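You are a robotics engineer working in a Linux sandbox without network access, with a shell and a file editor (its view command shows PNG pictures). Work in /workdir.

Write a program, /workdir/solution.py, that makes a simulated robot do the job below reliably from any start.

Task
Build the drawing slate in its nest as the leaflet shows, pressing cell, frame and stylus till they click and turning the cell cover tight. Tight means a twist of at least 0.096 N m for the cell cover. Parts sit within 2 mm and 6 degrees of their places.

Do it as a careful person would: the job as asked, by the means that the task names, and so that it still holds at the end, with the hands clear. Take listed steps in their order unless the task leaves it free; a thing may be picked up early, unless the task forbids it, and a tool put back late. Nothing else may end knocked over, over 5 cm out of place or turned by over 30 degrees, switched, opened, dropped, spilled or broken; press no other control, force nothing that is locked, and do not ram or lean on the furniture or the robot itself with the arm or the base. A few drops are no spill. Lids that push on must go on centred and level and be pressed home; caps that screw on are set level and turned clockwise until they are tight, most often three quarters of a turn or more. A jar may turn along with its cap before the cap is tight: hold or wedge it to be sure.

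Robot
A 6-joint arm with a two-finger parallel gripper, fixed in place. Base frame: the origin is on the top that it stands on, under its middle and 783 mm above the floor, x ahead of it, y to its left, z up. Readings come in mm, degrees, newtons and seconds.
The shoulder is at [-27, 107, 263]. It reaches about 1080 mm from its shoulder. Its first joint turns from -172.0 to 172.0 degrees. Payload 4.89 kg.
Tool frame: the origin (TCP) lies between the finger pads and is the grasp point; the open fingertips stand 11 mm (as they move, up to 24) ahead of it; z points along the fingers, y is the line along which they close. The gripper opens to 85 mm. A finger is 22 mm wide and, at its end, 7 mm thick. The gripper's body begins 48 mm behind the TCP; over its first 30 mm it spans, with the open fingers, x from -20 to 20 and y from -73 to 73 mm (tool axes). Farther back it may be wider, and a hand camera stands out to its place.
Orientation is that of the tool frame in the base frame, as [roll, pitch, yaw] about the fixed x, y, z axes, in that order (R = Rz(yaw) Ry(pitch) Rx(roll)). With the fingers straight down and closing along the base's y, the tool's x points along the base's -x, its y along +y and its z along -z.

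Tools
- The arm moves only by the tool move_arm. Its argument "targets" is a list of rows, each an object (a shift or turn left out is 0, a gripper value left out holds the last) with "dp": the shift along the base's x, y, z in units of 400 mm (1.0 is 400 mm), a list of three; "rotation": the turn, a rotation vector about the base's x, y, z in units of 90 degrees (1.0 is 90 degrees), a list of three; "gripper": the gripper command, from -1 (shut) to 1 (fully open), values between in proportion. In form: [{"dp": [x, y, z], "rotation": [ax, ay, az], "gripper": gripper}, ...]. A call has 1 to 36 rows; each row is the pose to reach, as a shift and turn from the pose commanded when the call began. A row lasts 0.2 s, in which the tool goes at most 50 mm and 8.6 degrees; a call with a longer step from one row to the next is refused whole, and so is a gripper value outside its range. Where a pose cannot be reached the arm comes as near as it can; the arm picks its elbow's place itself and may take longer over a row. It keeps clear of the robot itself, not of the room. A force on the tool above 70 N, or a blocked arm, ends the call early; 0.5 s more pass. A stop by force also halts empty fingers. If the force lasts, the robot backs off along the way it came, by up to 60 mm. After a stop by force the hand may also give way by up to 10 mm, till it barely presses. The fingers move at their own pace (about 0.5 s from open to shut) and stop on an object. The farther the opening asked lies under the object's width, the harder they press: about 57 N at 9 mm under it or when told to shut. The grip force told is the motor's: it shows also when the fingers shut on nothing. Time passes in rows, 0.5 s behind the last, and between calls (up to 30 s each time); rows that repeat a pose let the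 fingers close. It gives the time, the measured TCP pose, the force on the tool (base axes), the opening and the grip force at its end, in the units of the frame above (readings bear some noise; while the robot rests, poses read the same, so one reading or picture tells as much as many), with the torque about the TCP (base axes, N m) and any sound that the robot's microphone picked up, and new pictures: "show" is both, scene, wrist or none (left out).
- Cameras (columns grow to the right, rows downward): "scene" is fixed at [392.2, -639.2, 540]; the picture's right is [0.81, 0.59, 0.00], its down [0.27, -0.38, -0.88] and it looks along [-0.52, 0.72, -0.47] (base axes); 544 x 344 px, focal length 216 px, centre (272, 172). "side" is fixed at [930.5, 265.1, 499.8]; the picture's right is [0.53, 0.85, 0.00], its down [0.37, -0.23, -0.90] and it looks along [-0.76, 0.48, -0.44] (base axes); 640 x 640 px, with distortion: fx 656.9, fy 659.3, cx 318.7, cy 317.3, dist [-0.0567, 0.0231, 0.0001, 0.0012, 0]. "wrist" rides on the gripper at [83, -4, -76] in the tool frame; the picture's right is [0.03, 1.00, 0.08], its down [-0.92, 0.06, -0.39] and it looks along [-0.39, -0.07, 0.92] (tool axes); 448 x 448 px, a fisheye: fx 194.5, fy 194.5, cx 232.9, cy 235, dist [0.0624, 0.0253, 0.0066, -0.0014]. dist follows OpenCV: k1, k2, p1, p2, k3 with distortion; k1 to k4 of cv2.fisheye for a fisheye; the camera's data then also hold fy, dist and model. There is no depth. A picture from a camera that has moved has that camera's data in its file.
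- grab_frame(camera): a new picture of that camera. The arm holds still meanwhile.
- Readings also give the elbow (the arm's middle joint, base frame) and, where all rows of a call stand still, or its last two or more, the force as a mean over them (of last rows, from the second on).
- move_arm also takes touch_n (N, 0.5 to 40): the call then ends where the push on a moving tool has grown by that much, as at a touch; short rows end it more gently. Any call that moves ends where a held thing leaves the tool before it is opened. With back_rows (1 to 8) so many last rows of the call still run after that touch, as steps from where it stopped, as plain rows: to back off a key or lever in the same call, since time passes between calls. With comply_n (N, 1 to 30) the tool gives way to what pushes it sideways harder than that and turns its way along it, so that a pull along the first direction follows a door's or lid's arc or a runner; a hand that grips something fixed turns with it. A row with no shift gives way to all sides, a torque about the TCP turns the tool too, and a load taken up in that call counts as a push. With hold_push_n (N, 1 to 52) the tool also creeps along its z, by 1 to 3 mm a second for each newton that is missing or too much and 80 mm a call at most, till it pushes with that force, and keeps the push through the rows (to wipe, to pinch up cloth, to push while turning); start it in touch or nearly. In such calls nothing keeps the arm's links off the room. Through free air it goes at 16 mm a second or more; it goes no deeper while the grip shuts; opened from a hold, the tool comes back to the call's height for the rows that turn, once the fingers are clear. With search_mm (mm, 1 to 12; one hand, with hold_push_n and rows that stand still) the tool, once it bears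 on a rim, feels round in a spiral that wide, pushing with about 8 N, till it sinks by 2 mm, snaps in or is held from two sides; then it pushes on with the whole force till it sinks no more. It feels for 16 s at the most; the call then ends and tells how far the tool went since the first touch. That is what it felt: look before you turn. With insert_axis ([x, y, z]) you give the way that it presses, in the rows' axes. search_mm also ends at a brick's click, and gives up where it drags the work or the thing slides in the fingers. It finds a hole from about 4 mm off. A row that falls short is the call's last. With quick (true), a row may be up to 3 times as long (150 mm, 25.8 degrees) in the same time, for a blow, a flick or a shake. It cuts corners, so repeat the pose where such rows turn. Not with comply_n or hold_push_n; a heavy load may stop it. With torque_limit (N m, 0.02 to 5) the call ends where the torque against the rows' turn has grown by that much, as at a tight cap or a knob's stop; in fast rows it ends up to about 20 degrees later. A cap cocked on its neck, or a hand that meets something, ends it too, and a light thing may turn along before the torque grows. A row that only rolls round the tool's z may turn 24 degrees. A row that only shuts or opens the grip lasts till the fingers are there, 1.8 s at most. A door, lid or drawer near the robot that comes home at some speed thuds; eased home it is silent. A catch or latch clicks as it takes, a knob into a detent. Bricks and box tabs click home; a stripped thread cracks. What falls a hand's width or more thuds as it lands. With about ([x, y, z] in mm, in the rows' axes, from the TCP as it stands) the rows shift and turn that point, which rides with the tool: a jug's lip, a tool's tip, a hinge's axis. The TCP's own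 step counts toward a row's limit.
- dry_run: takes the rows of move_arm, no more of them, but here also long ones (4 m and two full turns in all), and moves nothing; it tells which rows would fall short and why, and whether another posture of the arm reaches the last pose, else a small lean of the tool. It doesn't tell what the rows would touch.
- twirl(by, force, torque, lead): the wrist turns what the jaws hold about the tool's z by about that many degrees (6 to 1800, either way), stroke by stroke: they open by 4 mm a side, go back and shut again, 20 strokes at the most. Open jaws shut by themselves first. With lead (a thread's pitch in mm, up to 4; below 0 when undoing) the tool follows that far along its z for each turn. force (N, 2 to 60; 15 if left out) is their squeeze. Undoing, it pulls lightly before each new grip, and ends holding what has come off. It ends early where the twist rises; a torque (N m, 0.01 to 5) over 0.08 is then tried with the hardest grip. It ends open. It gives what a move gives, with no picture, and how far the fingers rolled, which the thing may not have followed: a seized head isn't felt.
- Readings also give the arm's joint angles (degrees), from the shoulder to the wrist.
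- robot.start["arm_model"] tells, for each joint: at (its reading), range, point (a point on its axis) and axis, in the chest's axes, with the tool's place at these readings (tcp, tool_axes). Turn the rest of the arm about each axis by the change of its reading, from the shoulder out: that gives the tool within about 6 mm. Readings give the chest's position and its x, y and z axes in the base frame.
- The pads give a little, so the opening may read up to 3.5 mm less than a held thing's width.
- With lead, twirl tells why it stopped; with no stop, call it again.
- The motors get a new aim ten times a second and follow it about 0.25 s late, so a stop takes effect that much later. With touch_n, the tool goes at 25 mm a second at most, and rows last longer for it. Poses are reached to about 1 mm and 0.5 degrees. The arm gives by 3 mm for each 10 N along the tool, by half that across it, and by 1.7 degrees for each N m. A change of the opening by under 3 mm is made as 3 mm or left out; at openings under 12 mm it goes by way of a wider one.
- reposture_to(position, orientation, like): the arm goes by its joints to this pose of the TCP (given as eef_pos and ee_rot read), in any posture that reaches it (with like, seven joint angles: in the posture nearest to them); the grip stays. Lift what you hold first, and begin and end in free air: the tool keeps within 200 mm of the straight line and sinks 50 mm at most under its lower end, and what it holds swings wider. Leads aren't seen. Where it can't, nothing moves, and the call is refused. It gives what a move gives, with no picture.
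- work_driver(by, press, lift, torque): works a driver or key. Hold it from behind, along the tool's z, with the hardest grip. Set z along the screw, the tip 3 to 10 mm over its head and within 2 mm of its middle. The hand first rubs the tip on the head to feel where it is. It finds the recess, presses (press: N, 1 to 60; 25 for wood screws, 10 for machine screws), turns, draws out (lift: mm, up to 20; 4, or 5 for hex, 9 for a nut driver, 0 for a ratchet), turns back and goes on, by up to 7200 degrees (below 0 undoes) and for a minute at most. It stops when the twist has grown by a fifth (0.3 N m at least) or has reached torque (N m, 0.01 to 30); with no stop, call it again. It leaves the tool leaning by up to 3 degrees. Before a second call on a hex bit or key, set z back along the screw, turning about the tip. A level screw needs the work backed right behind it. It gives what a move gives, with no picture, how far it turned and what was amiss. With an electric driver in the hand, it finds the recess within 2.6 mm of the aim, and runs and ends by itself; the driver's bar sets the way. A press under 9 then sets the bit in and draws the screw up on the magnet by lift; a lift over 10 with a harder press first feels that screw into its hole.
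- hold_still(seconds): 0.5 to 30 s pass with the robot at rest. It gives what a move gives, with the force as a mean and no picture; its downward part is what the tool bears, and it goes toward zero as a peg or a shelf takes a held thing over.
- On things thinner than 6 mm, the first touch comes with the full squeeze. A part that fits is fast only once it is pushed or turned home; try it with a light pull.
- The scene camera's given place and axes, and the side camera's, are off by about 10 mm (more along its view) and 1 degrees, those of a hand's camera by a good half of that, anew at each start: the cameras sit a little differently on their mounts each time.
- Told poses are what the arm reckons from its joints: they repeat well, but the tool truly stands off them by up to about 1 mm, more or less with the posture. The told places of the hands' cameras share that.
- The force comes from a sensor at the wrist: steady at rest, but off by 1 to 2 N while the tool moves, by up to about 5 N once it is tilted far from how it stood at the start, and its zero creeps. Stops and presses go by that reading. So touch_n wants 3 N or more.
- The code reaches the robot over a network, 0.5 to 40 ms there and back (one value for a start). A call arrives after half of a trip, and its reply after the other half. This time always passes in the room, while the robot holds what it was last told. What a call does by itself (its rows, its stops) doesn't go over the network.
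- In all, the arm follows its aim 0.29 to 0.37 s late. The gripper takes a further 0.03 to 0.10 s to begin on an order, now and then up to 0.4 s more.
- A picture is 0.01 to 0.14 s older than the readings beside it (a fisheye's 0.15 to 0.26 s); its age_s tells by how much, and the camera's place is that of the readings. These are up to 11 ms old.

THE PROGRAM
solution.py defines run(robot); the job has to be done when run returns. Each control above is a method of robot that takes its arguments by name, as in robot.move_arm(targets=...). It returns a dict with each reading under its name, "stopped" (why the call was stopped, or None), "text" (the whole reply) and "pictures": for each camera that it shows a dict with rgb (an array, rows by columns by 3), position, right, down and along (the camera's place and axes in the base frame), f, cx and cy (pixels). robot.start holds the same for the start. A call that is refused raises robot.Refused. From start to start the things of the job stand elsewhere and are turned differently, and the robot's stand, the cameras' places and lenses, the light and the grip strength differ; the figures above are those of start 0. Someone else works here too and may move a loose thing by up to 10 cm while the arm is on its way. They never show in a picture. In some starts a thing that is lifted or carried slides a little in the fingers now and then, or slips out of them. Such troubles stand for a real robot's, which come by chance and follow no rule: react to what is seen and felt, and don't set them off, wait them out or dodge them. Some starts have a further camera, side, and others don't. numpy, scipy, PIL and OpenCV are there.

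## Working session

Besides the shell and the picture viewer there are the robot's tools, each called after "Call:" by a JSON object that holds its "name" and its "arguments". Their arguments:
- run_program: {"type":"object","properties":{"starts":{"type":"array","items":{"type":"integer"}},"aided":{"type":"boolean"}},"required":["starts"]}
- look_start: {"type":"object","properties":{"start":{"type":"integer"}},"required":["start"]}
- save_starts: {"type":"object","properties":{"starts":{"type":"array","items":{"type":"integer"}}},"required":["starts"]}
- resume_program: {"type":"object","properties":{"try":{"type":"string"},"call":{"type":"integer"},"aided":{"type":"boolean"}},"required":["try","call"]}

Start 0 reads:
time: 0.0
eef_pos: [377.6, 433.1, 345.4]
ee_rot: [180.0, 0.0, 180.0]
ft_force: [0.0, 0.0, 0.0]
moment: [0.0, 0.0, 0.0]
finger_gap: 85.1
grasp_force: 0.0
joint angles: [39.3, 5.5, 0.0, 99.1, 104.6, 90.0, 39.3]
elbow: [87.1, 31.0, 686.2]
chest position: [-0.0, -0.1, 263.0]
chest axes: [[1.0, 0.0003, 0.0], [-0.0003, 1.0, 0.0], [0.0, 0.0, 1.0]]
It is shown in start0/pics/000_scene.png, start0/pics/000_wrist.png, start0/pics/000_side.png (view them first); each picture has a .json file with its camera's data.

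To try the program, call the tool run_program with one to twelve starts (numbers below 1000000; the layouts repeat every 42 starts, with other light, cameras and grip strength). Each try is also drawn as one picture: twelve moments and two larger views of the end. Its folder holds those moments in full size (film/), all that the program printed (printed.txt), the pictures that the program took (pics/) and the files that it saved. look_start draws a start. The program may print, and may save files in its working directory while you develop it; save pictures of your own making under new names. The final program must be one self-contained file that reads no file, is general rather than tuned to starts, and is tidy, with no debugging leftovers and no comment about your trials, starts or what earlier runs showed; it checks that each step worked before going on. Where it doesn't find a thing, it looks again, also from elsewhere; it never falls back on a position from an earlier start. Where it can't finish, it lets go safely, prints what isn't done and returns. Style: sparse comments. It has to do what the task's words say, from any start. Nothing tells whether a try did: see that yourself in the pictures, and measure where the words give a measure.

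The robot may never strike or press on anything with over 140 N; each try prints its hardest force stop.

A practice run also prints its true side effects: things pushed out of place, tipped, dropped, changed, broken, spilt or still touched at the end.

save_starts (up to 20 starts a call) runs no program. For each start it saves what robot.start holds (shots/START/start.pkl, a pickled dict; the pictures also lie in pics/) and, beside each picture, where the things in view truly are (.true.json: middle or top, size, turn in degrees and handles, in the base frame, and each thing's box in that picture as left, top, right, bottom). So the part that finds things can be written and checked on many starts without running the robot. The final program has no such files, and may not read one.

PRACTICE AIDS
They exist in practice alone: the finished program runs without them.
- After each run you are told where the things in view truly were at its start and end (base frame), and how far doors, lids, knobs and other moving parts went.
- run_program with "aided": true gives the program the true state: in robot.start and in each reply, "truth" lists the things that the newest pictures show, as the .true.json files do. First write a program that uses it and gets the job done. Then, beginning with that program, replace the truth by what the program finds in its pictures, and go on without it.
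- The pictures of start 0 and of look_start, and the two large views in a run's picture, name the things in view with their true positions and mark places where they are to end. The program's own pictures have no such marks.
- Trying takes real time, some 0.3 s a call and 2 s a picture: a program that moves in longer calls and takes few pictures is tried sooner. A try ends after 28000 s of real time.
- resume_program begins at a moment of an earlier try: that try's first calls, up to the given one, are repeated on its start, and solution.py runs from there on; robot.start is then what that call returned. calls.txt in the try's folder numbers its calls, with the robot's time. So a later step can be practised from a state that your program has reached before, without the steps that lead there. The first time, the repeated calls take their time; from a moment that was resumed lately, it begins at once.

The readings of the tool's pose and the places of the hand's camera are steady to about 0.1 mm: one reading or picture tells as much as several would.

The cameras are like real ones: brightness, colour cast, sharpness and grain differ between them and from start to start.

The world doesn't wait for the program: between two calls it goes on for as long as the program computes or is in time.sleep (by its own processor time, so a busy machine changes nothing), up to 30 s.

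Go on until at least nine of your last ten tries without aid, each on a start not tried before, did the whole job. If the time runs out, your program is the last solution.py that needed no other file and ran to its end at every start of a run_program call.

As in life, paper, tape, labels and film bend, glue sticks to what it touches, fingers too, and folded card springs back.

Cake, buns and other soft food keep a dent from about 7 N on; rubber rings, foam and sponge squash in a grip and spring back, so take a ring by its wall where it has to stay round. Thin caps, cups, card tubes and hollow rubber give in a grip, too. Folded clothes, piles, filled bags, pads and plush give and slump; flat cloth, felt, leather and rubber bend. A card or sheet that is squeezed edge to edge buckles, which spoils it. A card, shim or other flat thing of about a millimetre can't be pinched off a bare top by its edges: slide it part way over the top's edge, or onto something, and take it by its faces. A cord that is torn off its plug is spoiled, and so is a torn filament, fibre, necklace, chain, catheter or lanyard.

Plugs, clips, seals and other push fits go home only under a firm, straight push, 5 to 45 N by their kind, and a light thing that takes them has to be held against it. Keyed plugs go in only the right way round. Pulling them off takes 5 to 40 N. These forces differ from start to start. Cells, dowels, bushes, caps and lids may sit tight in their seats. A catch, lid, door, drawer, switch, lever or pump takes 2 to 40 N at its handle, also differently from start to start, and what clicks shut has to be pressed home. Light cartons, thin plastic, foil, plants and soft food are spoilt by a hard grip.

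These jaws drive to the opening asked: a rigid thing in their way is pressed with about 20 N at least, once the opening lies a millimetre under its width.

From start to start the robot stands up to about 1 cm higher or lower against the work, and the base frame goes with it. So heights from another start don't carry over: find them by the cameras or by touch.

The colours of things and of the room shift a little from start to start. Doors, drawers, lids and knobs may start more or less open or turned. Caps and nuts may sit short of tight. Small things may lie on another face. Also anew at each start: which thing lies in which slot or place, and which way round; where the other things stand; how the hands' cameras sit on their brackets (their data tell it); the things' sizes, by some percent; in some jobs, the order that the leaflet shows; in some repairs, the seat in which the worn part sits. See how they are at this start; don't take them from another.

```bash
cd /workdir; ls -laR . | head -50; cat start0/pics/*.json; nproc; free -g; python3 -c "import cv2,numpy,scipy;print(cv2.__version__,numpy.__version__,scipy.__version__)"
```

```text
.:
total 16
drwxr-xr-x  4 agent agent 4096 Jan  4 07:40 .
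drwxr-xr-x 22 root  root  4096 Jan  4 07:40 ..
drwxr-xr-x  2 agent agent 4096 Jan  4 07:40 pics
drwxr-xr-x  3 agent agent 4096 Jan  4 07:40 start0

./pics:
total 8
drwxr-xr-x 2 agent agent 4096 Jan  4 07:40 .
drwxr-xr-x 4 agent agent 4096 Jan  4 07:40 ..

./start0:
total 12
drwxr-xr-x 3 agent agent 4096 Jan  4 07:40 .
drwxr-xr-x 4 agent agent 4096 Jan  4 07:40 ..
drwxr-xr-x 2 agent agent 4096 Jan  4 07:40 pics

./start0/pics:
total 1204
drwxr-xr-x 2 agent agent   4096 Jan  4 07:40 .
drwxr-xr-x 3 agent agent   4096 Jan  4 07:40 ..
-rw-r--r-- 1 agent agent    194 Jan  1  1970 000_scene.json
-rw-r--r-- 1 agent agent 278402 Jan  1  1970 000_scene.png
-rw-r--r-- 1 agent agent    272 Jan  1  1970 000_side.json
-rw-r--r-- 1 agent agent 617454 Jan  1  1970 000_side.png
-rw-r--r-- 1 agent agent    273 Jan  1  1970 000_wrist.json
-rw-r--r-- 1 agent agent 311935 Jan  1  1970 000_wrist.png
{"position": [392.2, -639.2, 540.0], "right": [0.8094, 0.5873, 0.0], "down": [0.2739, -0.3775, -0.8846], "along": [-0.5195, 0.716, -0.4664], "f": 216.0, "cx": 272.0, "cy": 172.0, "age_s": 0.119}{"position": [930.5, 265.1, 499.8], "right": [0.5304, 0.8478, 0.0], "down": [0.3728, -0.2332, -0.8981], "along": [-0.7614, 0.4763, -0.4398], "f": 656.9, "cx": 318.7, "cy": 317.3, "fy": 659.3, "dist": [-0.0567, 0.0231, 0.0001, 0.0012, 0], "model": "radial", "age_s": 0.118}{"position": [295.0, 428.3, 422.1], "right": [-0.0282, 0.9961, -0.0833], "down": [0.9185, 0.0586, 0.3909], "along": [0.3943, -0.0655, -0.9166], "f": 194.5, "cx": 232.9, "cy": 235.0, "fy": 194.5, "dist": [0.0624, 0.0253, 0.0066, -0.0014], "model": "fisheye", "age_s": 0.227}2
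               total        used        free      shared  buff/cache   available
Mem:               3           0           3           0           0           3
Swap:              0           0           0
4.12.0 2.3.5 1.16.1
```

View /workdir/start0/pics/000_scene.png

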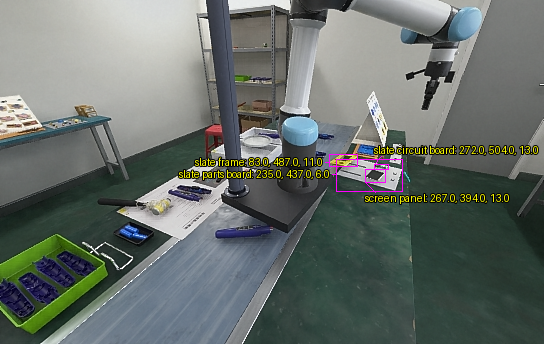

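View /workdir/start0/pics/000_wrist.png

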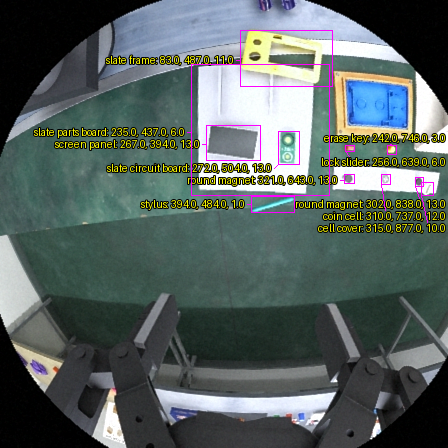

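View /workdir/start0/pics/000_side.png

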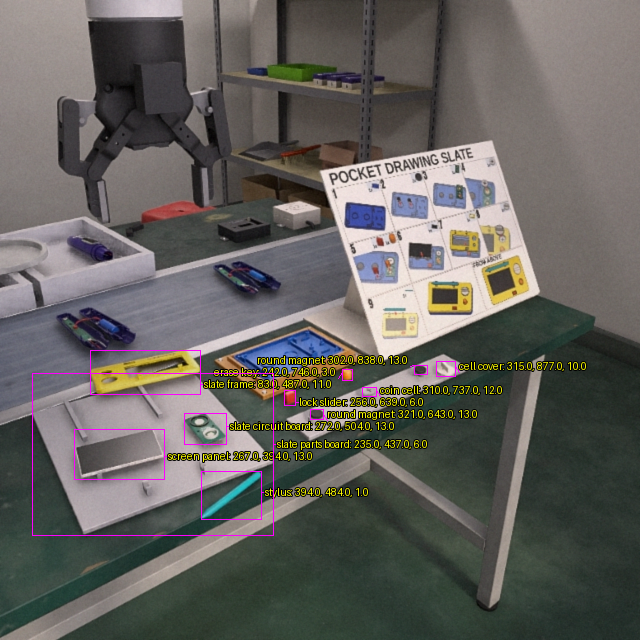

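Call:
{"name": "save_starts", "arguments": {"starts": [0,1,2,3,4,5,6,7,8,9,10,11,12,13,14,15,16,17,18,19]}}

```text
shots/0: start.pkl, pics/000_scene.true.json, pics/000_wrist.true.json, pics/000_side.true.json
shots/1: start.pkl, pics/000_scene.true.json, pics/000_wrist.true.json, pics/000_side.true.json
shots/2: start.pkl, pics/000_scene.true.json, pics/000_wrist.true.json, pics/000_side.true.json
shots/3: start.pkl, pics/000_scene.true.json, pics/000_wrist.true.json, pics/000_side.true.json
shots/4: start.pkl, pics/000_scene.true.json, pics/000_wrist.true.json, pics/000_side.true.json
shots/5: start.pkl, pics/000_scene.true.json, pics/000_wrist.true.json, pics/000_side.true.json
shots/6: start.pkl, pics/000_scene.true.json, pics/000_wrist.true.json, pics/000_side.true.json
shots/7: start.pkl, pics/000_scene.true.json, pics/000_wrist.true.json, pics/000_side.true.json
shots/8: start.pkl, pics/000_scene.true.json, pics/000_wrist.true.json, pics/000_side.true.json
shots/9: start.pkl, pics/000_scene.true.json, pics/000_wrist.true.json, pics/000_side.true.json
shots/10: start.pkl, pics/000_scene.true.json, pics/000_wrist.true.json, pics/000_side.true.json
shots/11: start.pkl, pics/000_scene.true.json, pics/000_wrist.true.json, pics/000_side.true.json
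shots/12: start.pkl, pics/000_scene.true.json, pics/000_wrist.true.json, pics/000_side.true.json
shots/13: start.pkl, pics/000_scene.true.json, pics/000_wrist.true.json, pics/000_side.true.json
shots/14: start.pkl, pics/000_scene.true.json, pics/000_wrist.true.json, pics/000_side.true.json
shots/15: start.pkl, pics/000_scene.true.json, pics/000_wrist.true.json, pics/000_side.true.json
shots/16: start.pkl, pics/000_scene.true.json, pics/000_wrist.true.json, pics/000_side.true.json
shots/17: start.pkl, pics/000_scene.true.json, pics/000_wrist.true.json, pics/000_side.true.json
shots/18: start.pkl, pics/000_scene.true.json, pics/000_wrist.true.json, pics/000_side.true.json
shots/19: start.pkl, pics/000_scene.true.json, pics/000_wrist.true.json, pics/000_side.true.json
```

Call:
{"name": "look_start", "arguments": {"start": 1}}

```text
time: 0.0
eef_pos: [-214.9, 591.7, 292.7]
ee_rot: [-180.0, 0.0, -180.0]
ft_force: [0.0, 0.0, 0.0]
moment: [0.0, 0.0, 0.0]
finger_gap: 85.0
grasp_force: 0.1
joint angles: [103.1, 22.9, 0.0, 85.0, 107.9, 90.0, 103.0]
elbow: [16.1, 159.1, 655.0]
chest position: [0.1, 0.1, 263.0]
chest axes: [[1.0, 0.0002, 0.0], [-0.0002, 1.0, 0.0], [0.0, 0.0, 1.0]]
pictures: runs/002_start1/pics/000_scene.png, runs/002_start1/pics/000_wrist.png, runs/002_start1/pics/000_side.png
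```

```bash
cd /workdir; ls shots/0 shots/0/pics; cat shots/0/pics/000_side.true.json; echo; cat shots/0/pics/000_wrist.true.json; echo; python3 -c "
import pickle
d=pickle.load(open('shots/0/start.pkl','rb'))
for k,v in d.items():
    if k=='pictures':
        for c,p in v.items(): print(c,{a:(b.shape if a=='rgb' else b) for a,b in p.items()})
    else: print(k,repr(v))
"
```

```text
shots/0:
pics
start.pkl

shots/0/pics:
000_scene.json
000_scene.png
000_scene.true.json
000_side.json
000_side.png
000_side.true.json
000_wrist.json
000_wrist.png
000_wrist.true.json
{"time_s": 0.0, "things": [{"name": "round magnet", "centre": [321.0, 643.0, 13.0], "size": [18.0, 18.0, 5.0], "yaw": -79.0, "tilt": 0, "foot_top_z": [11.0, 16.0], "box": [310, 409, 323, 419]}, {"name": "round magnet", "centre": [302.0, 838.0, 13.0], "size": [18.0, 18.0, 5.0], "yaw": -101.0, "tilt": 0, "foot_top_z": [11.0, 16.0], "box": [414, 365, 427, 374]}, {"name": "slate circuit board", "centre": [272.0, 504.0, 13.0], "size": [30.0, 62.0, 5.0], "yaw": 92.0, "tilt": 0, "foot_top_z": [11.0, 16.0], "box": [184, 413, 226, 444]}, {"name": "erase key", "centre": [242.0, 746.0, 3.0], "size": [14.0, 14.0, 13.0], "yaw": -138.0, "tilt": 0, "foot_top_z": [-3.0, 10.0], "box": [342, 369, 352, 380]}, {"name": "lock slider", "centre": [256.0, 639.0, 6.0], "size": [14.0, 7.0, 17.0], "yaw": 97.0, "tilt": 0, "foot_top_z": [-3.0, 14.0], "box": [284, 390, 295, 405]}, {"name": "screen panel", "centre": [267.0, 394.0, 13.0], "size": [97.0, 58.0, 4.0], "yaw": -97.0, "tilt": 0, "foot_top_z": [11.0, 15.0], "box": [74, 429, 164, 479]}, {"name": "coin cell", "centre": [310.0, 737.0, 12.0], "size": [20.0, 20.0, 3.0], "yaw": -89.0, "tilt": 0, "foot_top_z": [11.0, 14.0], "box": [362, 387, 376, 396]}, {"name": "slate frame", "centre":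 [83.0, 487.0, 11.0], "size": [151.0, 92.0, 13.0], "yaw": -97.0, "tilt": 9, "foot_top_z": [-4.0, 25.0], "box": [90, 350, 200, 394]}, {"name": "cell cover", "centre": [315.0, 877.0, 10.0], "size": [29.0, 28.0, 14.0], "yaw": -15.0, "tilt": 0, "foot_top_z": [3.0, 17.0], "box": [436, 361, 455, 376]}, {"name": "stylus", "centre": [394.0, 484.0, 1.0], "size": [95.0, 8.0, 8.0], "yaw": 111.0, "tilt": 75, "foot_top_z": [-4.0, 6.0], "box": [201, 471, 261, 519]}, {"name": "slate parts board", "centre": [235.0, 437.0, 6.0], "size": [231.0, 261.0, 18.0], "yaw": 91.0, "tilt": 0, "foot_top_z": [-3.0, 15.0], "box": [32, 373, 273, 535]}]}
{"time_s": 0.0, "things": [{"name": "round magnet", "centre": [321.0, 643.0, 13.0], "size": [18.0, 18.0, 5.0], "yaw": -79.0, "tilt": 0, "foot_top_z": [11.0, 16.0], "box": [344, 174, 354, 183]}, {"name": "round magnet", "centre": [302.0, 838.0, 13.0], "size": [18.0, 18.0, 5.0], "yaw": -101.0, "tilt": 0, "foot_top_z": [11.0, 16.0], "box": [415, 177, 423, 186]}, {"name": "slate circuit board", "centre": [272.0, 504.0, 13.0], "size": [30.0, 62.0, 5.0], "yaw": 92.0, "tilt": 0, "foot_top_z": [11.0, 16.0], "box": [278, 131, 299, 164]}, {"name": "erase key", "centre": [242.0, 746.0, 3.0], "size": [14.0, 14.0, 13.0], "yaw": -138.0, "tilt": 0, "foot_top_z": [-3.0, 10.0], "box": [387, 145, 396, 154]}, {"name": "lock slider", "centre": [256.0, 639.0, 6.0], "size": [14.0, 7.0, 17.0], "yaw": 97.0, "tilt": 0, "foot_top_z": [-3.0, 14.0], "box": [345, 145, 354, 151]}, {"name": "screen panel", "centre": [267.0, 394.0, 13.0], "size": [97.0, 58.0, 4.0], "yaw": -97.0, "tilt": 0, "foot_top_z": [11.0, 15.0], "box": [206, 125, 260, 160]}, {"name": "coin cell", "centre": [310.0, 737.0, 12.0], "size": [20.0, 20.0, 3.0], "yaw": -89.0, "tilt": 0, "foot_top_z": [11.0, 14.0], "box":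 [381, 174, 390, 184]}, {"name": "slate frame", "centre": [83.0, 487.0, 11.0], "size": [151.0, 92.0, 13.0], "yaw": -97.0, "tilt": 9, "foot_top_z": [-4.0, 25.0], "box": [240, 30, 332, 86]}, {"name": "cell cover", "centre": [315.0, 877.0, 10.0], "size": [29.0, 28.0, 14.0], "yaw": -15.0, "tilt": 0, "foot_top_z": [3.0, 17.0], "box": [421, 182, 433, 195]}, {"name": "stylus", "centre": [394.0, 484.0, 1.0], "size": [95.0, 8.0, 8.0], "yaw": 111.0, "tilt": 75, "foot_top_z": [-4.0, 6.0], "box": [251, 196, 294, 212]}, {"name": "slate parts board", "centre": [235.0, 437.0, 6.0], "size": [231.0, 261.0, 18.0], "yaw": 91.0, "tilt": 0, "foot_top_z": [-3.0, 15.0], "box": [191, 64, 329, 195]}]}
stopped None
text 'time: 0.0\neef_pos: [377.6, 433.1, 345.4]\nee_rot: [180.0, 0.0, 180.0]\nft_force: [0.0, 0.0, 0.0]\nmoment: [0.0, 0.0, 0.0]\nfinger_gap: 85.1\ngrasp_force: 0.0\njoint angles: [39.3, 5.5, 0.0, 99.1, 104.6, 90.0, 39.3]\nelbow: [87.1, 31.0, 686.2]\nchest position: [-0.0, -0.1, 263.0]\nchest axes: [[1.0, 0.0003, 0.0], [-0.0003, 1.0, 0.0], [0.0, 0.0, 1.0]]'
time 0.0
eef_pos [377.6, 433.1, 345.4]
ee_rot [180.0, 0.0, 180.0]
ft_force [0.0, 0.0, 0.0]
moment [0.0, 0.0, 0.0]
finger_gap 85.1
grasp_force 0.0
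joint angles [39.3, 5.5, 0.0, 99.1, 104.6, 90.0, 39.3]
elbow [87.1, 31.0, 686.2]
chest position [-0.0, -0.1, 263.0]
chest axes [[1.0, 0.0003, 0.0], [-0.0003, 1.0, 0.0], [0.0, 0.0, 1.0]]
scene {'position': array([ 392.2, -639.2,  540. ]), 'right': array([0.8094, 0.5873, 0.    ]), 'down': array([ 0.2739, -0.3775, -0.8846]), 'along': array([-0.5195,  0.716 , -0.4664]), 'f': 216.0, 'cx': 272.0, 'cy': 172.0, 'age_s': 0.119, 'rgb': (344, 544, 3)}
wrist {'position': array([295. , 428.3, 422.1]), 'right': array([-0.0282,  0.9961, -0.0833]), 'down': array([0.9185, 0.0586, 0.3909]), 'along': array([ 0.3943, -0.0655, -0.9166]), 'f': 194.5, 'cx': 232.9, 'cy': 235.0, 'fy': 194.5, 'dist': array([ 0.0624,  0.0253,  0.0066, -0.0014]), 'model': 'fisheye', 'age_s': 0.227, 'rgb': (448, 448, 3)}
side {'position': array([930.5, 265.1, 499.8]), 'right': array([0.5304, 0.8478, 0.    ]), 'down': array([ 0.3728, -0.2332, -0.8981]), 'along': array([-0.7614,  0.4763, -0.4398]), 'f': 656.9, 'cx': 318.7, 'cy': 317.3, 'fy': 659.3, 'dist': array([-0.0567,  0.0231,  0.0001,  0.0012,  0.    ]), 'model': 'radial', 'age_s': 0.118, 'rgb': (640, 640, 3)}
arm_model {'at': [39.28, 5.47, 0.0, 99.11, 104.6, 89.99, 39.26], 'range': [[-170.0, 170.0], [-95.0, 112.0], [0.0, 0.0], [2.0, 164.0], [-66.0, 273.0], [-170.0, 170.0], [-175.0, 175.0]], 'point': [[60.0, 0.0, 0.0], [-27.4, 106.8, 0.0], [-27.4, 106.8, 0.0], [86.9, 31.1, 423.1], [380.6, 271.3, 324.4], [300.2, 369.6, 324.4], [377.6, 432.9, 224.4]], 'axis': [[0.0, 0.0, 1.0], [-0.6331, 0.774, 0.0], [0.0, 0.0, 0.0], [-0.6331, 0.774, 0.0], [0.6331, -0.774, 0.0], [-0.774, -0.6331, -0.0004], [0.0001, 0.0004, -1.0]], 'slides': [False, False, False, False, False, False, False], 'tcp': [377.6, 433.0, 82.4], 'tool_axes': [[-1.0, -0.0004, -0.0001], [-0.0004, 1.0, 0.0004],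 [0.0001, 0.0004, -1.0]]}
```

View /workdir/runs/002_start1/pics/000_side.png

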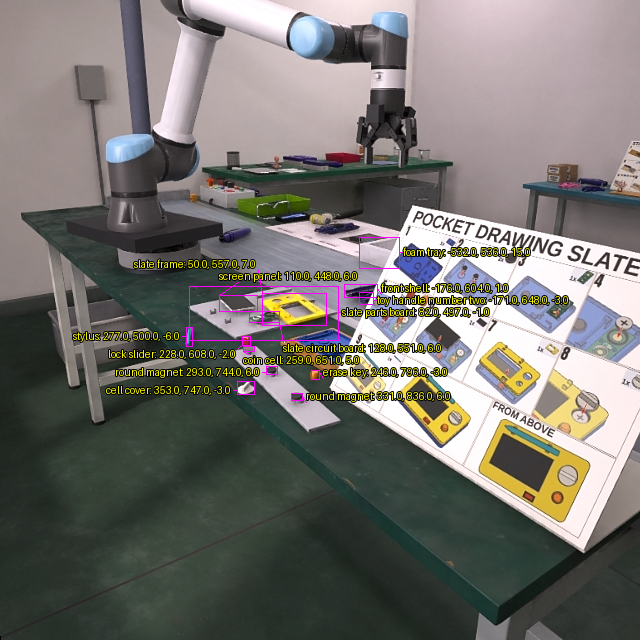

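View /workdir/runs/002_start1/pics/000_wrist.png

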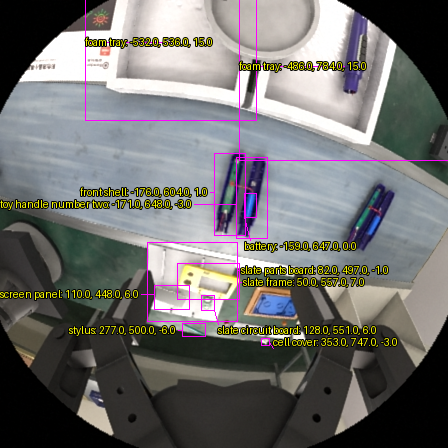

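Call:
{"name": "save_starts", "arguments": {"starts": [20,21,22,23,24,25,26,27,28,29,30,31,32,33,34,35,36,37,38,39]}}

```text
shots/20: start.pkl, pics/000_scene.true.json, pics/000_wrist.true.json, pics/000_side.true.json
shots/21: start.pkl, pics/000_scene.true.json, pics/000_wrist.true.json, pics/000_side.true.json
shots/22: start.pkl, pics/000_scene.true.json, pics/000_wrist.true.json, pics/000_side.true.json
shots/23: start.pkl, pics/000_scene.true.json, pics/000_wrist.true.json, pics/000_side.true.json
shots/24: start.pkl, pics/000_scene.true.json, pics/000_wrist.true.json, pics/000_side.true.json
shots/25: start.pkl, pics/000_scene.true.json, pics/000_wrist.true.json, pics/000_side.true.json
shots/26: start.pkl, pics/000_scene.true.json, pics/000_wrist.true.json, pics/000_side.true.json
shots/27: start.pkl, pics/000_scene.true.json, pics/000_wrist.true.json, pics/000_side.true.json
shots/28: start.pkl, pics/000_scene.true.json, pics/000_wrist.true.json, pics/000_side.true.json
shots/29: start.pkl, pics/000_scene.true.json, pics/000_wrist.true.json, pics/000_side.true.json
shots/30: start.pkl, pics/000_scene.true.json, pics/000_wrist.true.json, pics/000_side.true.json
shots/31: start.pkl, pics/000_scene.true.json, pics/000_wrist.true.json, pics/000_side.true.json
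shots/32: start.pkl, pics/000_scene.true.json, pics/000_wrist.true.json, pics/000_side.true.json
shots/33: start.pkl, pics/000_scene.true.json, pics/000_wrist.true.json, pics/000_side.true.json
shots/34: start.pkl, pics/000_scene.true.json, pics/000_wrist.true.json, pics/000_side.true.json
shots/35: start.pkl, pics/000_scene.true.json, pics/000_wrist.true.json, pics/000_side.true.json
shots/36: start.pkl, pics/000_scene.true.json, pics/000_wrist.true.json, pics/000_side.true.json
shots/37: start.pkl, pics/000_scene.true.json, pics/000_wrist.true.json, pics/000_side.true.json
shots/38: start.pkl, pics/000_scene.true.json, pics/000_wrist.true.json, pics/000_side.true.json
shots/39: start.pkl, pics/000_scene.true.json, pics/000_wrist.true.json, pics/000_side.true.json
```

Call:
{"name": "save_starts", "arguments": {"starts": [40,41,42,43,84,85]}}

```text
shots/40: start.pkl, pics/000_scene.true.json, pics/000_wrist.true.json, pics/000_side.true.json
shots/41: start.pkl, pics/000_scene.true.json, pics/000_wrist.true.json, pics/000_side.true.json
shots/42: start.pkl, pics/000_scene.true.json, pics/000_wrist.true.json, pics/000_side.true.json
shots/43: start.pkl, pics/000_scene.true.json, pics/000_wrist.true.json, pics/000_side.true.json
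shots/84: start.pkl, pics/000_scene.true.json, pics/000_wrist.true.json, pics/000_side.true.json
shots/85: start.pkl, pics/000_scene.true.json, pics/000_wrist.true.json, pics/000_side.true.json
```

```bash
cd /workdir; cat > /tmp/tab.py <<'E'
import pickle,json,glob,os
import numpy as np
names=['round magnet','slate circuit board','erase key','lock slider','screen panel','coin cell','slate frame','cell cover','stylus','slate parts board']
allnames=set()
for s in sorted(int(x) for x in os.listdir('shots')):
    d=pickle.load(open(f'shots/{s}/start.pkl','rb'))
    th={}
    for f in glob.glob(f'shots/{s}/pics/*.true.json'):
        for t in json.load(open(f))['things']:
            th[(t['name'],tuple(t.get('centre',t.get('top',[]))))]=t
            allnames.add(t['name'])
    w=d['pictures']['wrist']
    print(s,d['eef_pos'],d['ee_rot'][2],list(d['pictures']),w['rgb'].shape,w['f'],w['cx'],w['cy'],np.round(w['position']-d['eef_pos'],0), 'side',d['pictures'].get('side',{}).get('position'))
    print('    ',' | '.join(f"{t['name'].split()[-1][:5]} {int(t['centre'][0])},{int(t['centre'][1])},{int(t['centre'][2])} y{t['yaw']:.0f} t{t['tilt']}" for k,t in sorted(th.items()) if t['name'] in names))
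print(allnames)
E
python3 /tmp/tab.py
```

```text
0 [377.6, 433.1, 345.4] 180.0 ['scene', 'wrist', 'side'] (448, 448, 3) 194.5 232.9 235.0 [-83.  -5.  77.] side [930.5 265.1 499.8]
     cover 315,877,10 y-15 t0 | cell 310,737,12 y-89 t0 | key 242,746,3 y-138 t0 | slide 256,639,6 y97 t0 | magne 302,838,13 y-101 t0 | magne 321,643,13 y-79 t0 | panel 267,394,13 y-97 t0 | board 272,504,13 y92 t0 | frame 83,487,11 y-97 t9 | board 235,437,6 y91 t0 | stylu 394,484,1 y111 t75
1 [-214.9, 591.7, 292.7] -180.0 ['scene', 'wrist', 'side'] (448, 448, 3) 193.1 222.3 216.9 [-81.  -7.  77.] side [ 893.  1373.6  427.5]
     cover 353,747,-3 y25 t0 | cell 259,651,5 y67 t0 | key 246,796,-3 y-107 t0 | slide 228,608,-2 y-64 t0 | magne 293,744,6 y-123 t0 | magne 331,836,6 y-132 t0 | panel 110,448,6 y-112 t0 | board 128,551,6 y83 t0 | frame 50,557,7 y-110 t4 | board 82,497,-1 y78 t0 | stylu 277,500,-6 y49 t0
2 [143.3, -429.5, 335.0] 180.0 ['scene', 'wrist', 'side'] (448, 448, 3) 201.3 219.2 230.9 [-84.   5.  77.] side [  904.1 -1373.1   496.3]
     cover 603,-701,5 y-35 t0 | cell 549,-578,14 y155 t0 | key 613,-310,5 y75 t0 | slide 640,-601,2 y142 t90 | magne 469,-509,15 y115 t0 | magne 624,-648,15 y-49 t0 | panel 353,-319,15 y128 t0 | board 432,-404,15 y132 t0 | frame 476,-217,17 y-92 t9 | board 409,-332,8 y-46 t0 | stylu 256,-386,2 y150 t0
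3 [583.0, -112.0, 259.2] 180.0 ['scene', 'wrist', 'side'] (448, 448, 3) 191.7 237.0 222.2 [-78.   4.  78.] side [ 495.7 -726.6  516.2]
     cover 958,-7,6 y-149 t0 | cell 859,-6,13 y14 t0 | key 983,69,11 y-82 t0 | slide 661,24,8 y-137 t0 | magne 777,-63,14 y24 t0 | magne 948,52,14 y41 t0 | panel 522,-133,15 y-167 t0 | board 622,-76,15 y-144 t0 | frame 499,-13,19 y-71 t0 | board 548,-79,8 y27 t0 | stylu 712,-140,3 y62 t0
4 [444.4, -153.1, 313.6] -180.0 ['scene', 'wrist', 'side'] (448, 448, 3) 179.4 212.7 227.4 [-81.  -4.  80.] side [1632.  -261.3  462.3]
     cover 961,-22,5 y165 t0 | cell 725,12,13 y18 t0 | key 807,73,5 y172 t0 | slide 694,135,7 y-126 t0 | magne 823,24,14 y-158 t0 | magne 927,33,14 y-176 t0 | panel 517,86,14 y-149 t0 | board 624,126,14 y-161 t0 | frame 538,212,13 y136 t3 | board 545,136,7 y20 t0 | stylu 572,-54,2 y0 t0
5 [220.6, 460.9, 260.3] 180.0 ['scene', 'wrist', 'side'] (448, 448, 3) 185.6 225.4 225.5 [-82.  -3.  79.] side [ 658.  1528.8  421.8]
     cover 223,889,13 y75 t0 | cell 188,757,15 y58 t0 | key 248,801,6 y-146 t0 | slide 176,629,15 y173 t0 | magne 176,652,16 y-91 t0 | magne 210,868,16 y-121 t0 | panel 110,436,16 y66 t0 | board 124,553,16 y-132 t0 | frame 11,542,16 y133 t5 | board 77,488,9 y83 t0 | stylu 61,320,4 y-171 t0
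6 [428.3, 162.7, 257.3] -180.0 ['scene', 'wrist', 'side'] (448, 448, 3) 197.2 237.1 233.0 [-85.  -7.  80.] side [ 771.9 -725.6  455.7]
     cover 771,58,0 y-72 t0 | cell 819,163,8 y-165 t0 | key 798,125,5 y-133 t0 | slide 683,130,2 y75 t0 | magne 658,43,9 y-147 t0 | magne 741,100,9 y-157 t0 | panel 477,-61,9 y26 t0 | board 548,12,9 y39 t0 | frame 453,81,8 y-39 t3 | board 482,-11,2 y48 t0 | stylu 498,-159,3 y87 t15
7 [403.7, -167.2, 326.5] -179.9 ['scene', 'wrist', 'side'] (448, 448, 3) 181.8 214.2 218.6 [-81.   5.  76.] side [ 1223.4 -1255.5   381. ]
     cover 644,-532,-1 y25 t0 | cell 745,-543,6 y-38 t0 | key 524,-440,-2 y-73 t0 | slide 642,-440,6 y34 t0 | magne 599,-423,7 y-36 t0 | magne 673,-486,7 y155 t0 | panel 405,-272,7 y127 t0 | board 499,-339,7 y-41 t0 | frame 587,-228,6 y148 t6 | board 459,-271,1 y-32 t0 | stylu 442,-124,1 y166 t165
8 [333.4, -490.2, 323.5] 180.0 ['scene', 'wrist', 'side'] (448, 448, 3) 194.7 228.5 217.9 [-76.  -6.  74.] side [  768.  -1692.4   641.9]
     cover 419,-550,0 y-60 t0 | cell 588,-626,7 y158 t0 | key 473,-587,-1 y6 t0 | slide 627,-644,7 y-90 t0 | magne 441,-489,8 y-16 t0 | magne 517,-557,8 y144 t0 | panel 306,-302,8 y-60 t0 | board 397,-364,9 y-48 t0 | frame 496,-250,6 y89 t9 | board 365,-301,2 y-37 t0 | stylu 228,-343,2 y-48 t15
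9 [289.4, 378.2, 321.7] -179.9 ['scene', 'wrist', 'side'] (448, 448, 3) 183.9 220.8 216.9 [-80.   4.  79.] side [ 899.1 -175.2  494.7]
     cover 208,781,4 y-105 t0 | cell 195,855,6 y-107 t0 | key 255,890,-2 y28 t0 | slide 191,622,6 y-10 t0 | magne 195,637,7 y94 t0 | magne 196,746,7 y115 t0 | panel 93,436,8 y-97 t0 | board 104,557,8 y54 t0 | frame -44,481,13 y63 t0 | board 56,486,1 y84 t0 | stylu 156,536,2 y-85 t15
10 [435.5, 11.9, 285.7] -180.0 ['scene', 'wrist', 'side'] (448, 448, 3) 176.5 218.3 215.1 [-81.   6.  79.] side [1746.8 -179.9  470.4]
     cover 1010,28,3 y-10 t0 | cell 971,13,6 y-10 t0 | key 780,39,-4 y-14 t0 | slide 734,79,-2 y4 t0 | magne 770,-24,7 y-172 t0 | magne 873,-3,7 y-173 t0 | panel 543,60,5 y-171 t0 | board 648,90,5 y-173 t0 | frame 535,-22,5 y0 t6 | board 573,101,-1 y15 t0 | stylu 697,-72,-6 y2 t0
11 [-121.3, 421.5, 268.3] 179.9 ['scene', 'wrist', 'side'] (448, 448, 3) 207.8 231.6 227.8 [-78.   6.  78.] side [1178.8 1734.7  544.3]
     cover 326,806,3 y-33 t0 | cell 261,860,10 y-106 t0 | key 339,850,3 y112 t0 | slide 316,747,5 y13 t0 | magne 243,769,11 y-115 t0 | magne 286,958,11 y-91 t0 | panel 134,522,13 y84 t0 | board 162,641,13 y-110 t0 | frame 42,613,13 y20 t0 | board 110,577,6 y80 t0 | stylu 27,519,15 y174 t15
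12 [464.7, 276.5, 335.2] -180.0 ['scene', 'wrist', 'side'] (448, 448, 3) 186.8 227.1 234.4 [-79.  -4.  75.] side [ 790.  1935.7  365.2]
     cover 336,874,2 y84 t0 | cell 326,729,9 y118 t0 | key 359,811,2 y-127 t0 | slide 329,663,4 y-163 t0 | magne 284,914,10 y92 t0 | magne 303,828,10 y77 t0 | panel 320,431,12 y77 t0 | board 298,549,12 y116 t0 | frame 143,443,13 y147 t8 | board 278,468,5 y103 t0 | stylu 264,744,-1 y-97 t0
13 [489.0, -184.6, 244.6] -179.9 ['scene', 'wrist', 'side'] (448, 448, 3) 207.7 229.4 220.9 [-77.   2.  75.] side [  775.  -1470.3   524.3]
     cover 579,-709,6 y-114 t0 | cell 542,-677,9 y-32 t0 | key 400,-557,-1 y28 t0 | slide 598,-379,1 y68 t0 | magne 468,-606,10 y131 t0 | magne 611,-754,10 y-52 t0 | panel 360,-326,8 y128 t0 | board 427,-407,8 y127 t0 | frame 483,-258,13 y166 t0 | board 408,-335,2 y-50 t0 | stylu 276,-444,-3 y102 t0
14 [387.8, -302.9, 281.0] 180.0 ['scene', 'wrist', 'side'] (448, 448, 3) 196.7 230.0 214.9 [-84.  -2.  79.] side [1760.2 -887.3  559.1]
     cover 934,-167,2 y-37 t0 | cell 846,-99,8 y7 t0 | key 832,-44,1 y-56 t0 | slide 754,144,3 y57 t0 | magne 746,-98,9 y174 t0 | magne 944,-107,9 y-9 t0 | panel 523,3,11 y170 t0 | board 643,-23,12 y-179 t0 | frame 448,90,10 y-141 t6 | stylu 508,-88,5 y91 t4
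15 [412.6, 378.2, 298.2] -180.0 ['scene', 'wrist', 'side'] (448, 448, 3) 181.1 210.9 213.7 [-80.  -1.  77.] side [1993.8  -85.   528.2]
     cover 967,69,5 y86 t0 | cell 770,-74,6 y-113 t0 | key 1004,35,-2 y-5 t0 | slide 806,41,-1 y-169 t90 | magne 859,-16,7 y58 t0 | magne 945,41,7 y-142 t0 | panel 529,-114,7 y17 t0 | board 625,-56,8 y7 t0 | frame 493,3,12 y114 t7 | stylu 714,-60,-4 y-43 t0
16 [151.8, 467.7, 254.2] 180.0 ['scene', 'wrist', 'side'] (448, 448, 3) 211.6 222.7 224.6 [-76.  -3.  75.] side [ 939.7 1624.6  658. ]
     cover 197,835,4 y166 t0 | cell 137,705,12 y-85 t0 | key 76,684,4 y89 t90 | slide 114,666,6 y-116 t0 | magne 140,813,13 y-79 t0 | magne 145,920,13 y73 t0 | panel 68,477,14 y-84 t0 | board 70,593,14 y-117 t0 | frame -98,457,12 y124 t9 | board 31,523,7 y86 t0 | stylu 0,636,8 y65 t15
17 [597.7, -142.9, 313.6] -180.0 ['scene', 'wrist', 'side'] (448, 448, 3) 206.9 219.0 210.6 [-77.  -2.  76.] side [-232.4 -687.2  667.2]
     cover 1042,-223,5 y139 t0 | cell 775,-210,8 y158 t0 | key 853,-161,-1 y-112 t0 | slide 875,37,1 y-176 t0 | magne 872,-218,9 y-39 t0 | magne 982,-231,9 y-12 t0 | panel 513,-81,8 y-31 t0 | board 629,-80,8 y-4 t0 | frame 587,44,7 y-90 t3 | board 562,-46,1 y-3 t0 | stylu 449,0,2 y-163 t19
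18 [134.8, 603.0, 245.6] 180.0 ['scene', 'wrist', 'side'] (448, 448, 3) 203.1 232.8 221.7 [-82.   5.  80.] side [559.6  -6.2 378.1]
     cover 166,825,2 y131 t0 | cell 219,782,10 y110 t0 | key 286,895,1 y-7 t0 | slide 277,759,4 y-129 t0 | magne 205,678,11 y94 t0 | magne 233,880,11 y-95 t0 | panel 86,452,11 y-104 t0 | board 92,563,11 y-114 t0 | frame -45,479,11 y-7 t4 | board 53,499,4 y84 t0 | stylu 126,639,-1 y-176 t0
19 [30.2, 544.0, 246.9] 179.9 ['scene', 'wrist', 'side'] (448, 448, 3) 210.5 236.3 224.1 [-84.  -5.  80.] side [ 836.1 1450.9  489.3]
     cover 119,890,1 y-21 t0 | cell 192,943,10 y91 t0 | key 172,900,7 y1 t0 | slide 219,843,3 y17 t0 | magne 159,744,11 y-81 t0 | magne 168,845,11 y-85 t0 | panel 57,518,10 y91 t0 | board 86,620,10 y-104 t0 | frame 8,646,12 y101 t5 | board 38,564,3 y76 t0 | stylu -9,403,-2 y-28 t0
20 [485.3, -335.3, 277.5] -180.0 ['scene', 'wrist', 'side'] (448, 448, 3) 189.5 232.9 231.9 [-77.  -4.  76.] side [  737.9 -1181.2   661.9]
     cover 802,42,7 y159 t0 | cell 777,44,9 y-124 t0 | key 727,105,1 y-66 t0 | slide 643,169,-2 y134 t90 | magne 850,126,9 y27 t0 | magne 928,195,9 y-133 t0 | panel 560,-42,10 y-136 t0 | board 642,36,10 y21 t0 | frame 614,61,14 y120 t1 | stylu 582,-111,4 y12 t15
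21 [147.0, 570.8, 293.5] 179.9 ['scene', 'wrist', 'side'] (448, 448, 3) 197.9 229.5 214.7 [-76.   6.  76.] side [615.1   2.1 431.8]
     cover 208,782,-2 y133 t0 | cell 310,895,5 y-91 t0 | key 193,379,-2 y-58 t0 | slide 17,722,0 y-43 t0 | magne 261,688,6 y56 t0 | magne 283,789,6 y-67 t0 | panel 129,488,7 y-98 t0 | board 155,600,8 y-81 t0 | frame 26,569,10 y61 t3 | board 109,538,0 y78 t0 | stylu 228,590,1 y97 t15
22 [132.1, 458.0, 231.8] -180.0 ['scene', 'wrist', 'side'] (448, 448, 3) 198.6 219.2 217.7 [-79.   1.  78.] side [588.7  37.4 306.5]
     cover 178,742,-3 y71 t0 | cell 259,869,4 y101 t0 | key 275,586,-4 y-176 t0 | slide 296,803,-2 y-122 t0 | magne 224,688,5 y-128 t0 | magne 242,777,5 y78 t0 | panel 152,484,5 y-85 t0 | board 156,596,6 y98 t0 | frame -27,591,3 y-3 t6 | board 122,533,-1 y86 t0 | stylu 222,526,6 y86 t6
23 [301.6, 491.2, 331.4] -179.9 ['scene', 'wrist', 'side'] (448, 448, 3) 212.7 220.5 218.9 [-83.   6.  76.] side [709.5 134.4 462. ]
     cover 189,834,9 y-49 t0 | cell 179,797,11 y80 t0 | key 217,762,3 y-160 t0 | slide 201,808,11 y117 t0 | magne 171,690,11 y72 t0 | magne 192,899,11 y-92 t0 | panel 81,453,13 y69 t0 | board 88,570,13 y80 t0 | frame -84,477,13 y122 t9 | board 49,500,6 y87 t0 | stylu 109,646,0 y171 t0
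24 [157.4, -430.0, 339.7] -180.0 ['scene', 'wrist', 'side'] (448, 448, 3) 206.8 231.7 212.9 [-76.  -7.  76.] side [  943.6 -1408.4   532.5]
     cover 521,-633,5 y-114 t0 | cell 481,-594,6 y137 t0 | key 576,-410,-1 y-127 t90 | slide 607,-382,-4 y146 t90 | magne 573,-651,7 y-40 t0 | magne 662,-711,7 y127 t0 | panel 322,-375,8 y-19 t0 | board 405,-458,8 y-61 t0 | frame 477,-339,7 y-115 t5 | board 375,-381,1 y-42 t0 | stylu 498,-482,-4 y-137 t0
25 [418.4, 340.4, 318.9] 179.9 ['scene', 'wrist', 'side'] (448, 448, 3) 187.7 218.4 228.5 [-77.  -5.  77.] side [1618.9  526.6  388.4]
     cover 733,151,3 y109 t0 | cell 789,135,11 y-113 t0 | key 817,273,3 y-79 t0 | slide 702,-13,5 y-23 t0 | magne 866,204,12 y27 t0 | magne 929,275,12 y-129 t0 | panel 524,13,12 y-108 t0 | board 598,90,12 y33 t0 | frame 428,80,14 y47 t4 | board 534,64,5 y47 t0 | stylu 668,-5,1 y37 t15
26 [366.0, 502.5, 300.2] 180.0 ['scene', 'wrist', 'side'] (448, 448, 3) 200.4 227.8 216.2 [-75.  -4.  74.] side [ 823.1 1417.6  380. ]
     cover 138,696,8 y-128 t15 | cell 196,664,13 y-128 t0 | key 192,609,6 y-148 t0 | slide 276,855,8 y-166 t0 | magne 215,763,14 y69 t0 | magne 231,866,14 y-116 t0 | panel 101,418,15 y-93 t0 | board 123,541,16 y77 t0 | frame -54,498,15 y-109 t11 | board 77,470,8 y81 t0 | stylu 188,365,9 y-83 t15
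27 [567.5, 192.2, 281.8] -180.0 ['scene', 'wrist', 'side'] (448, 448, 3) 207.3 220.9 237.4 [-83.  -5.  78.] side [ 697.5 -526.6  774.4]
     cover 922,138,3 y-72 t0 | cell 862,163,11 y52 t0 | key 784,168,2 y-61 t0 | slide 691,89,5 y42 t0 | magne 708,53,12 y-138 t0 | magne 786,106,12 y37 t0 | panel 493,-66,13 y48 t0 | board 588,5,13 y-111 t0 | frame 459,115,10 y-43 t5 | board 506,-6,5 y38 t0 | stylu 528,-149,6 y-142 t15
28 [497.2, -113.4, 259.5] -179.9 ['scene', 'wrist', 'side'] (448, 448, 3) 190.2 221.4 224.3 [-76.   4.  76.] side [1618.1  551.9  333.9]
     cover 866,156,-2 y171 t0 | cell 891,247,6 y-115 t0 | key 931,197,-2 y11 t0 | slide 920,288,6 y65 t0 | magne 752,112,7 y-139 t0 | magne 819,181,7 y40 t0 | panel 489,7,7 y32 t0 | board 593,67,8 y31 t0 | frame 515,205,6 y-144 t6 | board 513,63,0 y29 t0 | stylu 634,-16,1 y160 t15
29 [561.8, -96.7, 239.0] 180.0 ['scene', 'wrist', 'side'] (448, 448, 3) 193.3 230.9 227.1 [-76.   1.  76.] side [1648.2 -322.3  470. ]
     cover 855,-85,-2 y156 t0 | cell 952,-31,4 y165 t0 | key 1010,-68,-3 y153 t0 | slide 890,14,0 y130 t0 | magne 752,-38,5 y10 t0 | magne 850,-29,5 y-3 t0 | panel 503,34,7 y36 t0 | board 620,39,8 y166 t0 | frame 549,163,11 y13 t4 | board 544,72,0 y5 t0 | stylu 659,32,1 y79 t15
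30 [439.2, 109.9, 299.5] -180.0 ['scene', 'wrist', 'side'] (448, 448, 3) 216.8 221.5 217.9 [-76.   2.  74.] side [1573.2 -571.   360.4]
     cover 942,-118,2 y-109 t0 | cell 912,-62,11 y12 t0 | key 961,-62,8 y-38 t0 | slide 884,1,4 y-156 t0 | magne 820,-61,12 y1 t0 | magne 1011,-55,12 y-13 t0 | panel 535,3,11 y7 t0 | board 644,20,11 y1 t0 | frame 672,159,6 y103 t4 | board 573,44,4 y5 t0 | stylu 625,-123,0 y168 t0
31 [304.1, 325.2, 267.1] 180.0 ['scene', 'wrist', 'side'] (448, 448, 3) 188.6 222.5 213.4 [-85.   4.  79.] side [1576.3  306.4  468.7]
     cover 713,53,1 y-49 t0 | cell 716,-38,9 y-129 t0 | key 666,10,1 y171 t0 | slide 897,113,9 y18 t0 | magne 791,26,10 y45 t0 | magne 863,86,10 y-144 t0 | panel 483,-121,10 y45 t0 | board 568,-54,10 y-153 t0 | frame 471,5,14 y-142 t6 | stylu 810,-16,-1 y42 t0
32 [387.7, 452.8, 255.1] -179.9 ['scene', 'wrist', 'side'] (448, 448, 3) 190.2 236.3 227.6 [-84.  -7.  75.] side [ 802.  -226.1  532.1]
     cover 226,913,3 y21 t0 | cell 171,877,11 y-111 t0 | key 34,882,3 y180 t90 | slide 207,640,5 y-5 t0 | magne 159,689,12 y96 t0 | magne 172,785,12 y-103 t0 | panel 106,465,12 y-123 t0 | board 108,575,12 y-97 t0 | frame -71,491,10 y-81 t10 | board 73,505,5 y89 t0 | stylu 8,657,1 y158 t0
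33 [367.8, -364.4, 281.0] -179.9 ['scene', 'wrist', 'side'] (448, 448, 3) 205.0 227.6 228.2 [-79.   4.  73.] side [ 1084.6 -1239.8   396.6]
     cover 697,-386,-2 y116 t0 | cell 786,-501,5 y-40 t0 | key 653,-227,-3 y-15 t0 | slide 699,-502,-1 y-108 t0 | magne 612,-396,6 y163 t0 | magne 698,-447,6 y167 t0 | panel 457,-186,7 y-32 t0 | board 558,-242,7 y-20 t0 | frame 565,-124,10 y169 t3 | board 515,-179,0 y-32 t0 | stylu 476,-297,1 y99 t15
34 [293.6, -569.7, 253.2] -180.0 ['scene', 'wrist', 'side'] (448, 448, 3) 175.9 223.1 220.6 [-83.  -0.  74.] side [  861.6 -1397.4   464.2]
     cover 542,-473,1 y-172 t0 | cell 658,-655,9 y143 t0 | key 675,-543,0 y-175 t0 | slide 520,-560,9 y175 t0 | magne 517,-534,10 y-46 t0 | magne 584,-596,10 y137 t0 | panel 345,-274,10 y155 t0 | board 430,-347,10 y138 t0 | frame 426,-134,7 y-116 t6 | board 404,-278,3 y-42 t0 | stylu 609,-231,-2 y150 t75
35 [354.4, -267.8, 338.6] 180.0 ['scene', 'wrist', 'side'] (448, 448, 3) 197.9 216.4 213.9 [-82.   4.  79.] side [-585.1 -381.3  611.6]
     cover 535,-516,0 y-116 t0 | cell 550,-457,9 y-43 t0 | key 750,-581,6 y-84 t0 | slide 621,-444,-3 y143 t90 | magne 630,-516,10 y-35 t0 | magne 715,-573,10 y143 t0 | panel 385,-268,9 y143 t0 | board 485,-311,9 y-41 t0 | frame 406,-146,10 y-29 t7 | board 442,-256,2 y-26 t0 | stylu 576,-304,-2 y-128 t0
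36 [340.6, 325.5, 277.1] -180.0 ['scene', 'wrist', 'side'] (448, 448, 3) 194.9 223.1 223.2 [-80.  -1.  76.] side [ 613.3 1560.2  532.1]
     cover 280,849,0 y-97 t0 | cell 227,825,7 y49 t0 | key 172,841,-1 y-134 t0 | slide 97,684,1 y84 t0 | magne 219,729,8 y84 t0 | magne 240,913,8 y-121 t0 | panel 129,438,9 y88 t0 | board 156,558,9 y-94 t0 | frame 21,480,14 y81 t0 | board 108,493,2 y78 t0 | stylu 178,687,-3 y12 t0
37 [159.3, 459.0, 321.4] 180.0 ['scene', 'wrist', 'side'] (448, 448, 3) 183.5 230.2 225.9 [-76.   1.  76.] side [ 6.557e+02 -3.000e-01  4.119e+02]
     cover 265,938,11 y-175 t0 | cell 220,679,13 y-120 t0 | key 278,763,5 y-143 t0 | slide 170,707,7 y142 t0 | magne 240,783,13 y-113 t0 | magne 252,880,13 y-80 t0 | panel 150,492,14 y-102 t0 | board 160,598,14 y102 t0 | frame 225,444,12 y-114 t6 | board 125,538,7 y85 t0 | stylu 234,592,8 y121 t15
38 [507.4, 10.7, 282.1] -179.8 ['scene', 'wrist', 'side'] (448, 448, 3) 189.9 230.8 220.5 [-82.  -1.  80.] side [1687.1  313.4  535.1]
     cover 942,160,2 y-5 t0 | cell 873,194,9 y-141 t0 | key 882,111,1 y118 t0 | slide 751,17,3 y136 t0 | magne 722,64,10 y38 t0 | magne 792,129,10 y34 t0 | panel 524,-61,11 y-118 t0 | board 618,16,11 y-139 t0 | frame 518,146,9 y-63 t6 | board 537,-3,4 y43 t0 | stylu 408,86,-1 y-115 t45
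39 [601.0, -145.8, 248.2] 180.0 ['scene', 'wrist', 'side'] (448, 448, 3) 210.3 235.1 221.2 [-83.   3.  80.] side [1638.2 -164.9  531. ]
     cover 876,68,7 y-173 t0 | cell 924,87,8 y6 t0 | key 998,49,0 y-54 t0 | slide 876,159,11 y-53 t0 | magne 741,37,9 y14 t0 | magne 831,64,9 y8 t0 | panel 507,83,10 y-175 t0 | board 629,85,11 y-6 t0 | frame 557,240,10 y118 t4 | board 555,118,3 y3 t0 | stylu 487,-16,4 y169 t15
40 [357.4, 343.5, 263.6] 180.0 ['scene', 'wrist', 'side'] (448, 448, 3) 191.9 225.3 224.7 [-79.  -2.  74.] side [ 547.9 1688.9  371.5]
     cover 264,775,7 y125 t0 | cell 270,931,15 y99 t0 | key 275,710,7 y49 t0 | slide 340,846,9 y-43 t0 | magne 299,831,16 y114 t0 | magne 317,727,16 y-80 t0 | panel 336,460,16 y-90 t0 | board 307,579,17 y-72 t0 | frame 184,437,18 y77 t8 | board 286,494,9 y104 t0 | stylu 404,463,15 y96 t7
41 [236.3, 449.9, 291.4] 180.0 ['scene', 'wrist', 'side'] (448, 448, 3) 213.9 231.4 232.1 [-78.  -0.  76.] side [ 812.6 1562.6  328. ]
     cover 259,870,4 y141 t0 | cell 262,826,6 y-109 t0 | key 267,683,-3 y-127 t0 | slide 295,716,0 y-95 t0 | magne 250,738,7 y53 t0 | magne 274,916,7 y-97 t0 | panel 157,511,8 y97 t0 | board 173,631,8 y-105 t0 | frame 65,459,7 y113 t6 | board 127,565,0 y81 t0 | stylu 102,680,5 y-94 t4
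42 [160.9, 497.3, 323.6] -179.9 ['scene', 'wrist', 'side'] (448, 448, 3) 206.8 225.5 235.6 [-81.  -1.  79.] side [905.8 238.1 506.8]
     cover 315,876,10 y-15 t0 | cell 310,737,12 y-89 t0 | key 242,746,3 y-138 t0 | slide 257,639,6 y97 t0 | magne 302,838,13 y-101 t0 | magne 321,643,13 y-79 t0 | panel 267,394,13 y-97 t0 | board 272,504,13 y92 t0 | frame 83,487,11 y-97 t9 | board 235,437,6 y91 t0 | stylu 394,484,1 y111 t75
43 [-101.5, 517.4, 312.7] 180.0 ['scene', 'wrist', 'side'] (448, 448, 3) 201.3 217.6 222.6 [-83.   0.  80.] side [ 996.9 1224.   530.8]
     cover 353,747,-3 y25 t0 | cell 259,651,5 y67 t0 | key 246,796,-3 y-107 t0 | slide 228,608,-2 y-64 t0 | magne 293,744,6 y-123 t0 | magne 331,836,6 y-132 t0 | panel 110,448,6 y-112 t0 | board 128,551,6 y83 t0 | frame 50,557,7 y-110 t4 | board 82,497,-1 y78 t0 | stylu 277,500,-6 y49 t0
84 [-196.3, 552.5, 279.8] -180.0 ['scene', 'wrist', 'side'] (448, 448, 3) 191.3 227.7 216.2 [-83.   3.  80.] side [ 769.7 1804.8  480.5]
     cover 315,876,10 y-15 t0 | cell 310,737,12 y-89 t0 | key 242,746,3 y-138 t0 | slide 257,639,6 y97 t0 | magne 302,838,13 y-101 t0 | magne 321,643,13 y-79 t0 | panel 267,394,13 y-97 t0 | board 272,504,13 y92 t0 | frame 83,487,11 y-97 t9 | stylu 394,484,1 y111 t75
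85 [-134.6, 557.8, 289.6] -179.9 ['scene', 'wrist', 'side'] (448, 448, 3) 184.8 237.4 231.8 [-82.  -4.  78.] side [1102.4 1598.5  621. ]
     cover 353,747,-3 y25 t0 | cell 259,651,5 y67 t0 | key 246,796,-3 y-107 t0 | slide 228,608,-2 y-64 t0 | magne 293,744,6 y-123 t0 | magne 331,836,6 y-132 t0 | panel 110,448,6 y-112 t0 | board 128,551,6 y83 t0 | frame 50,557,7 y-110 t4 | board 82,497,-1 y78 t0 | stylu 277,500,-6 y49 t0
{'slate back', 'slate circuit board', 'slate parts board', 'foam tray', 'round magnet', 'small parts board', 'battery', 'toy handle number two', 'coin cell', 'stylus', 'lock slider', 'front shell', 'erase key', 'cell cover', 'screen panel', 'battery lead', 'slate frame'}
```

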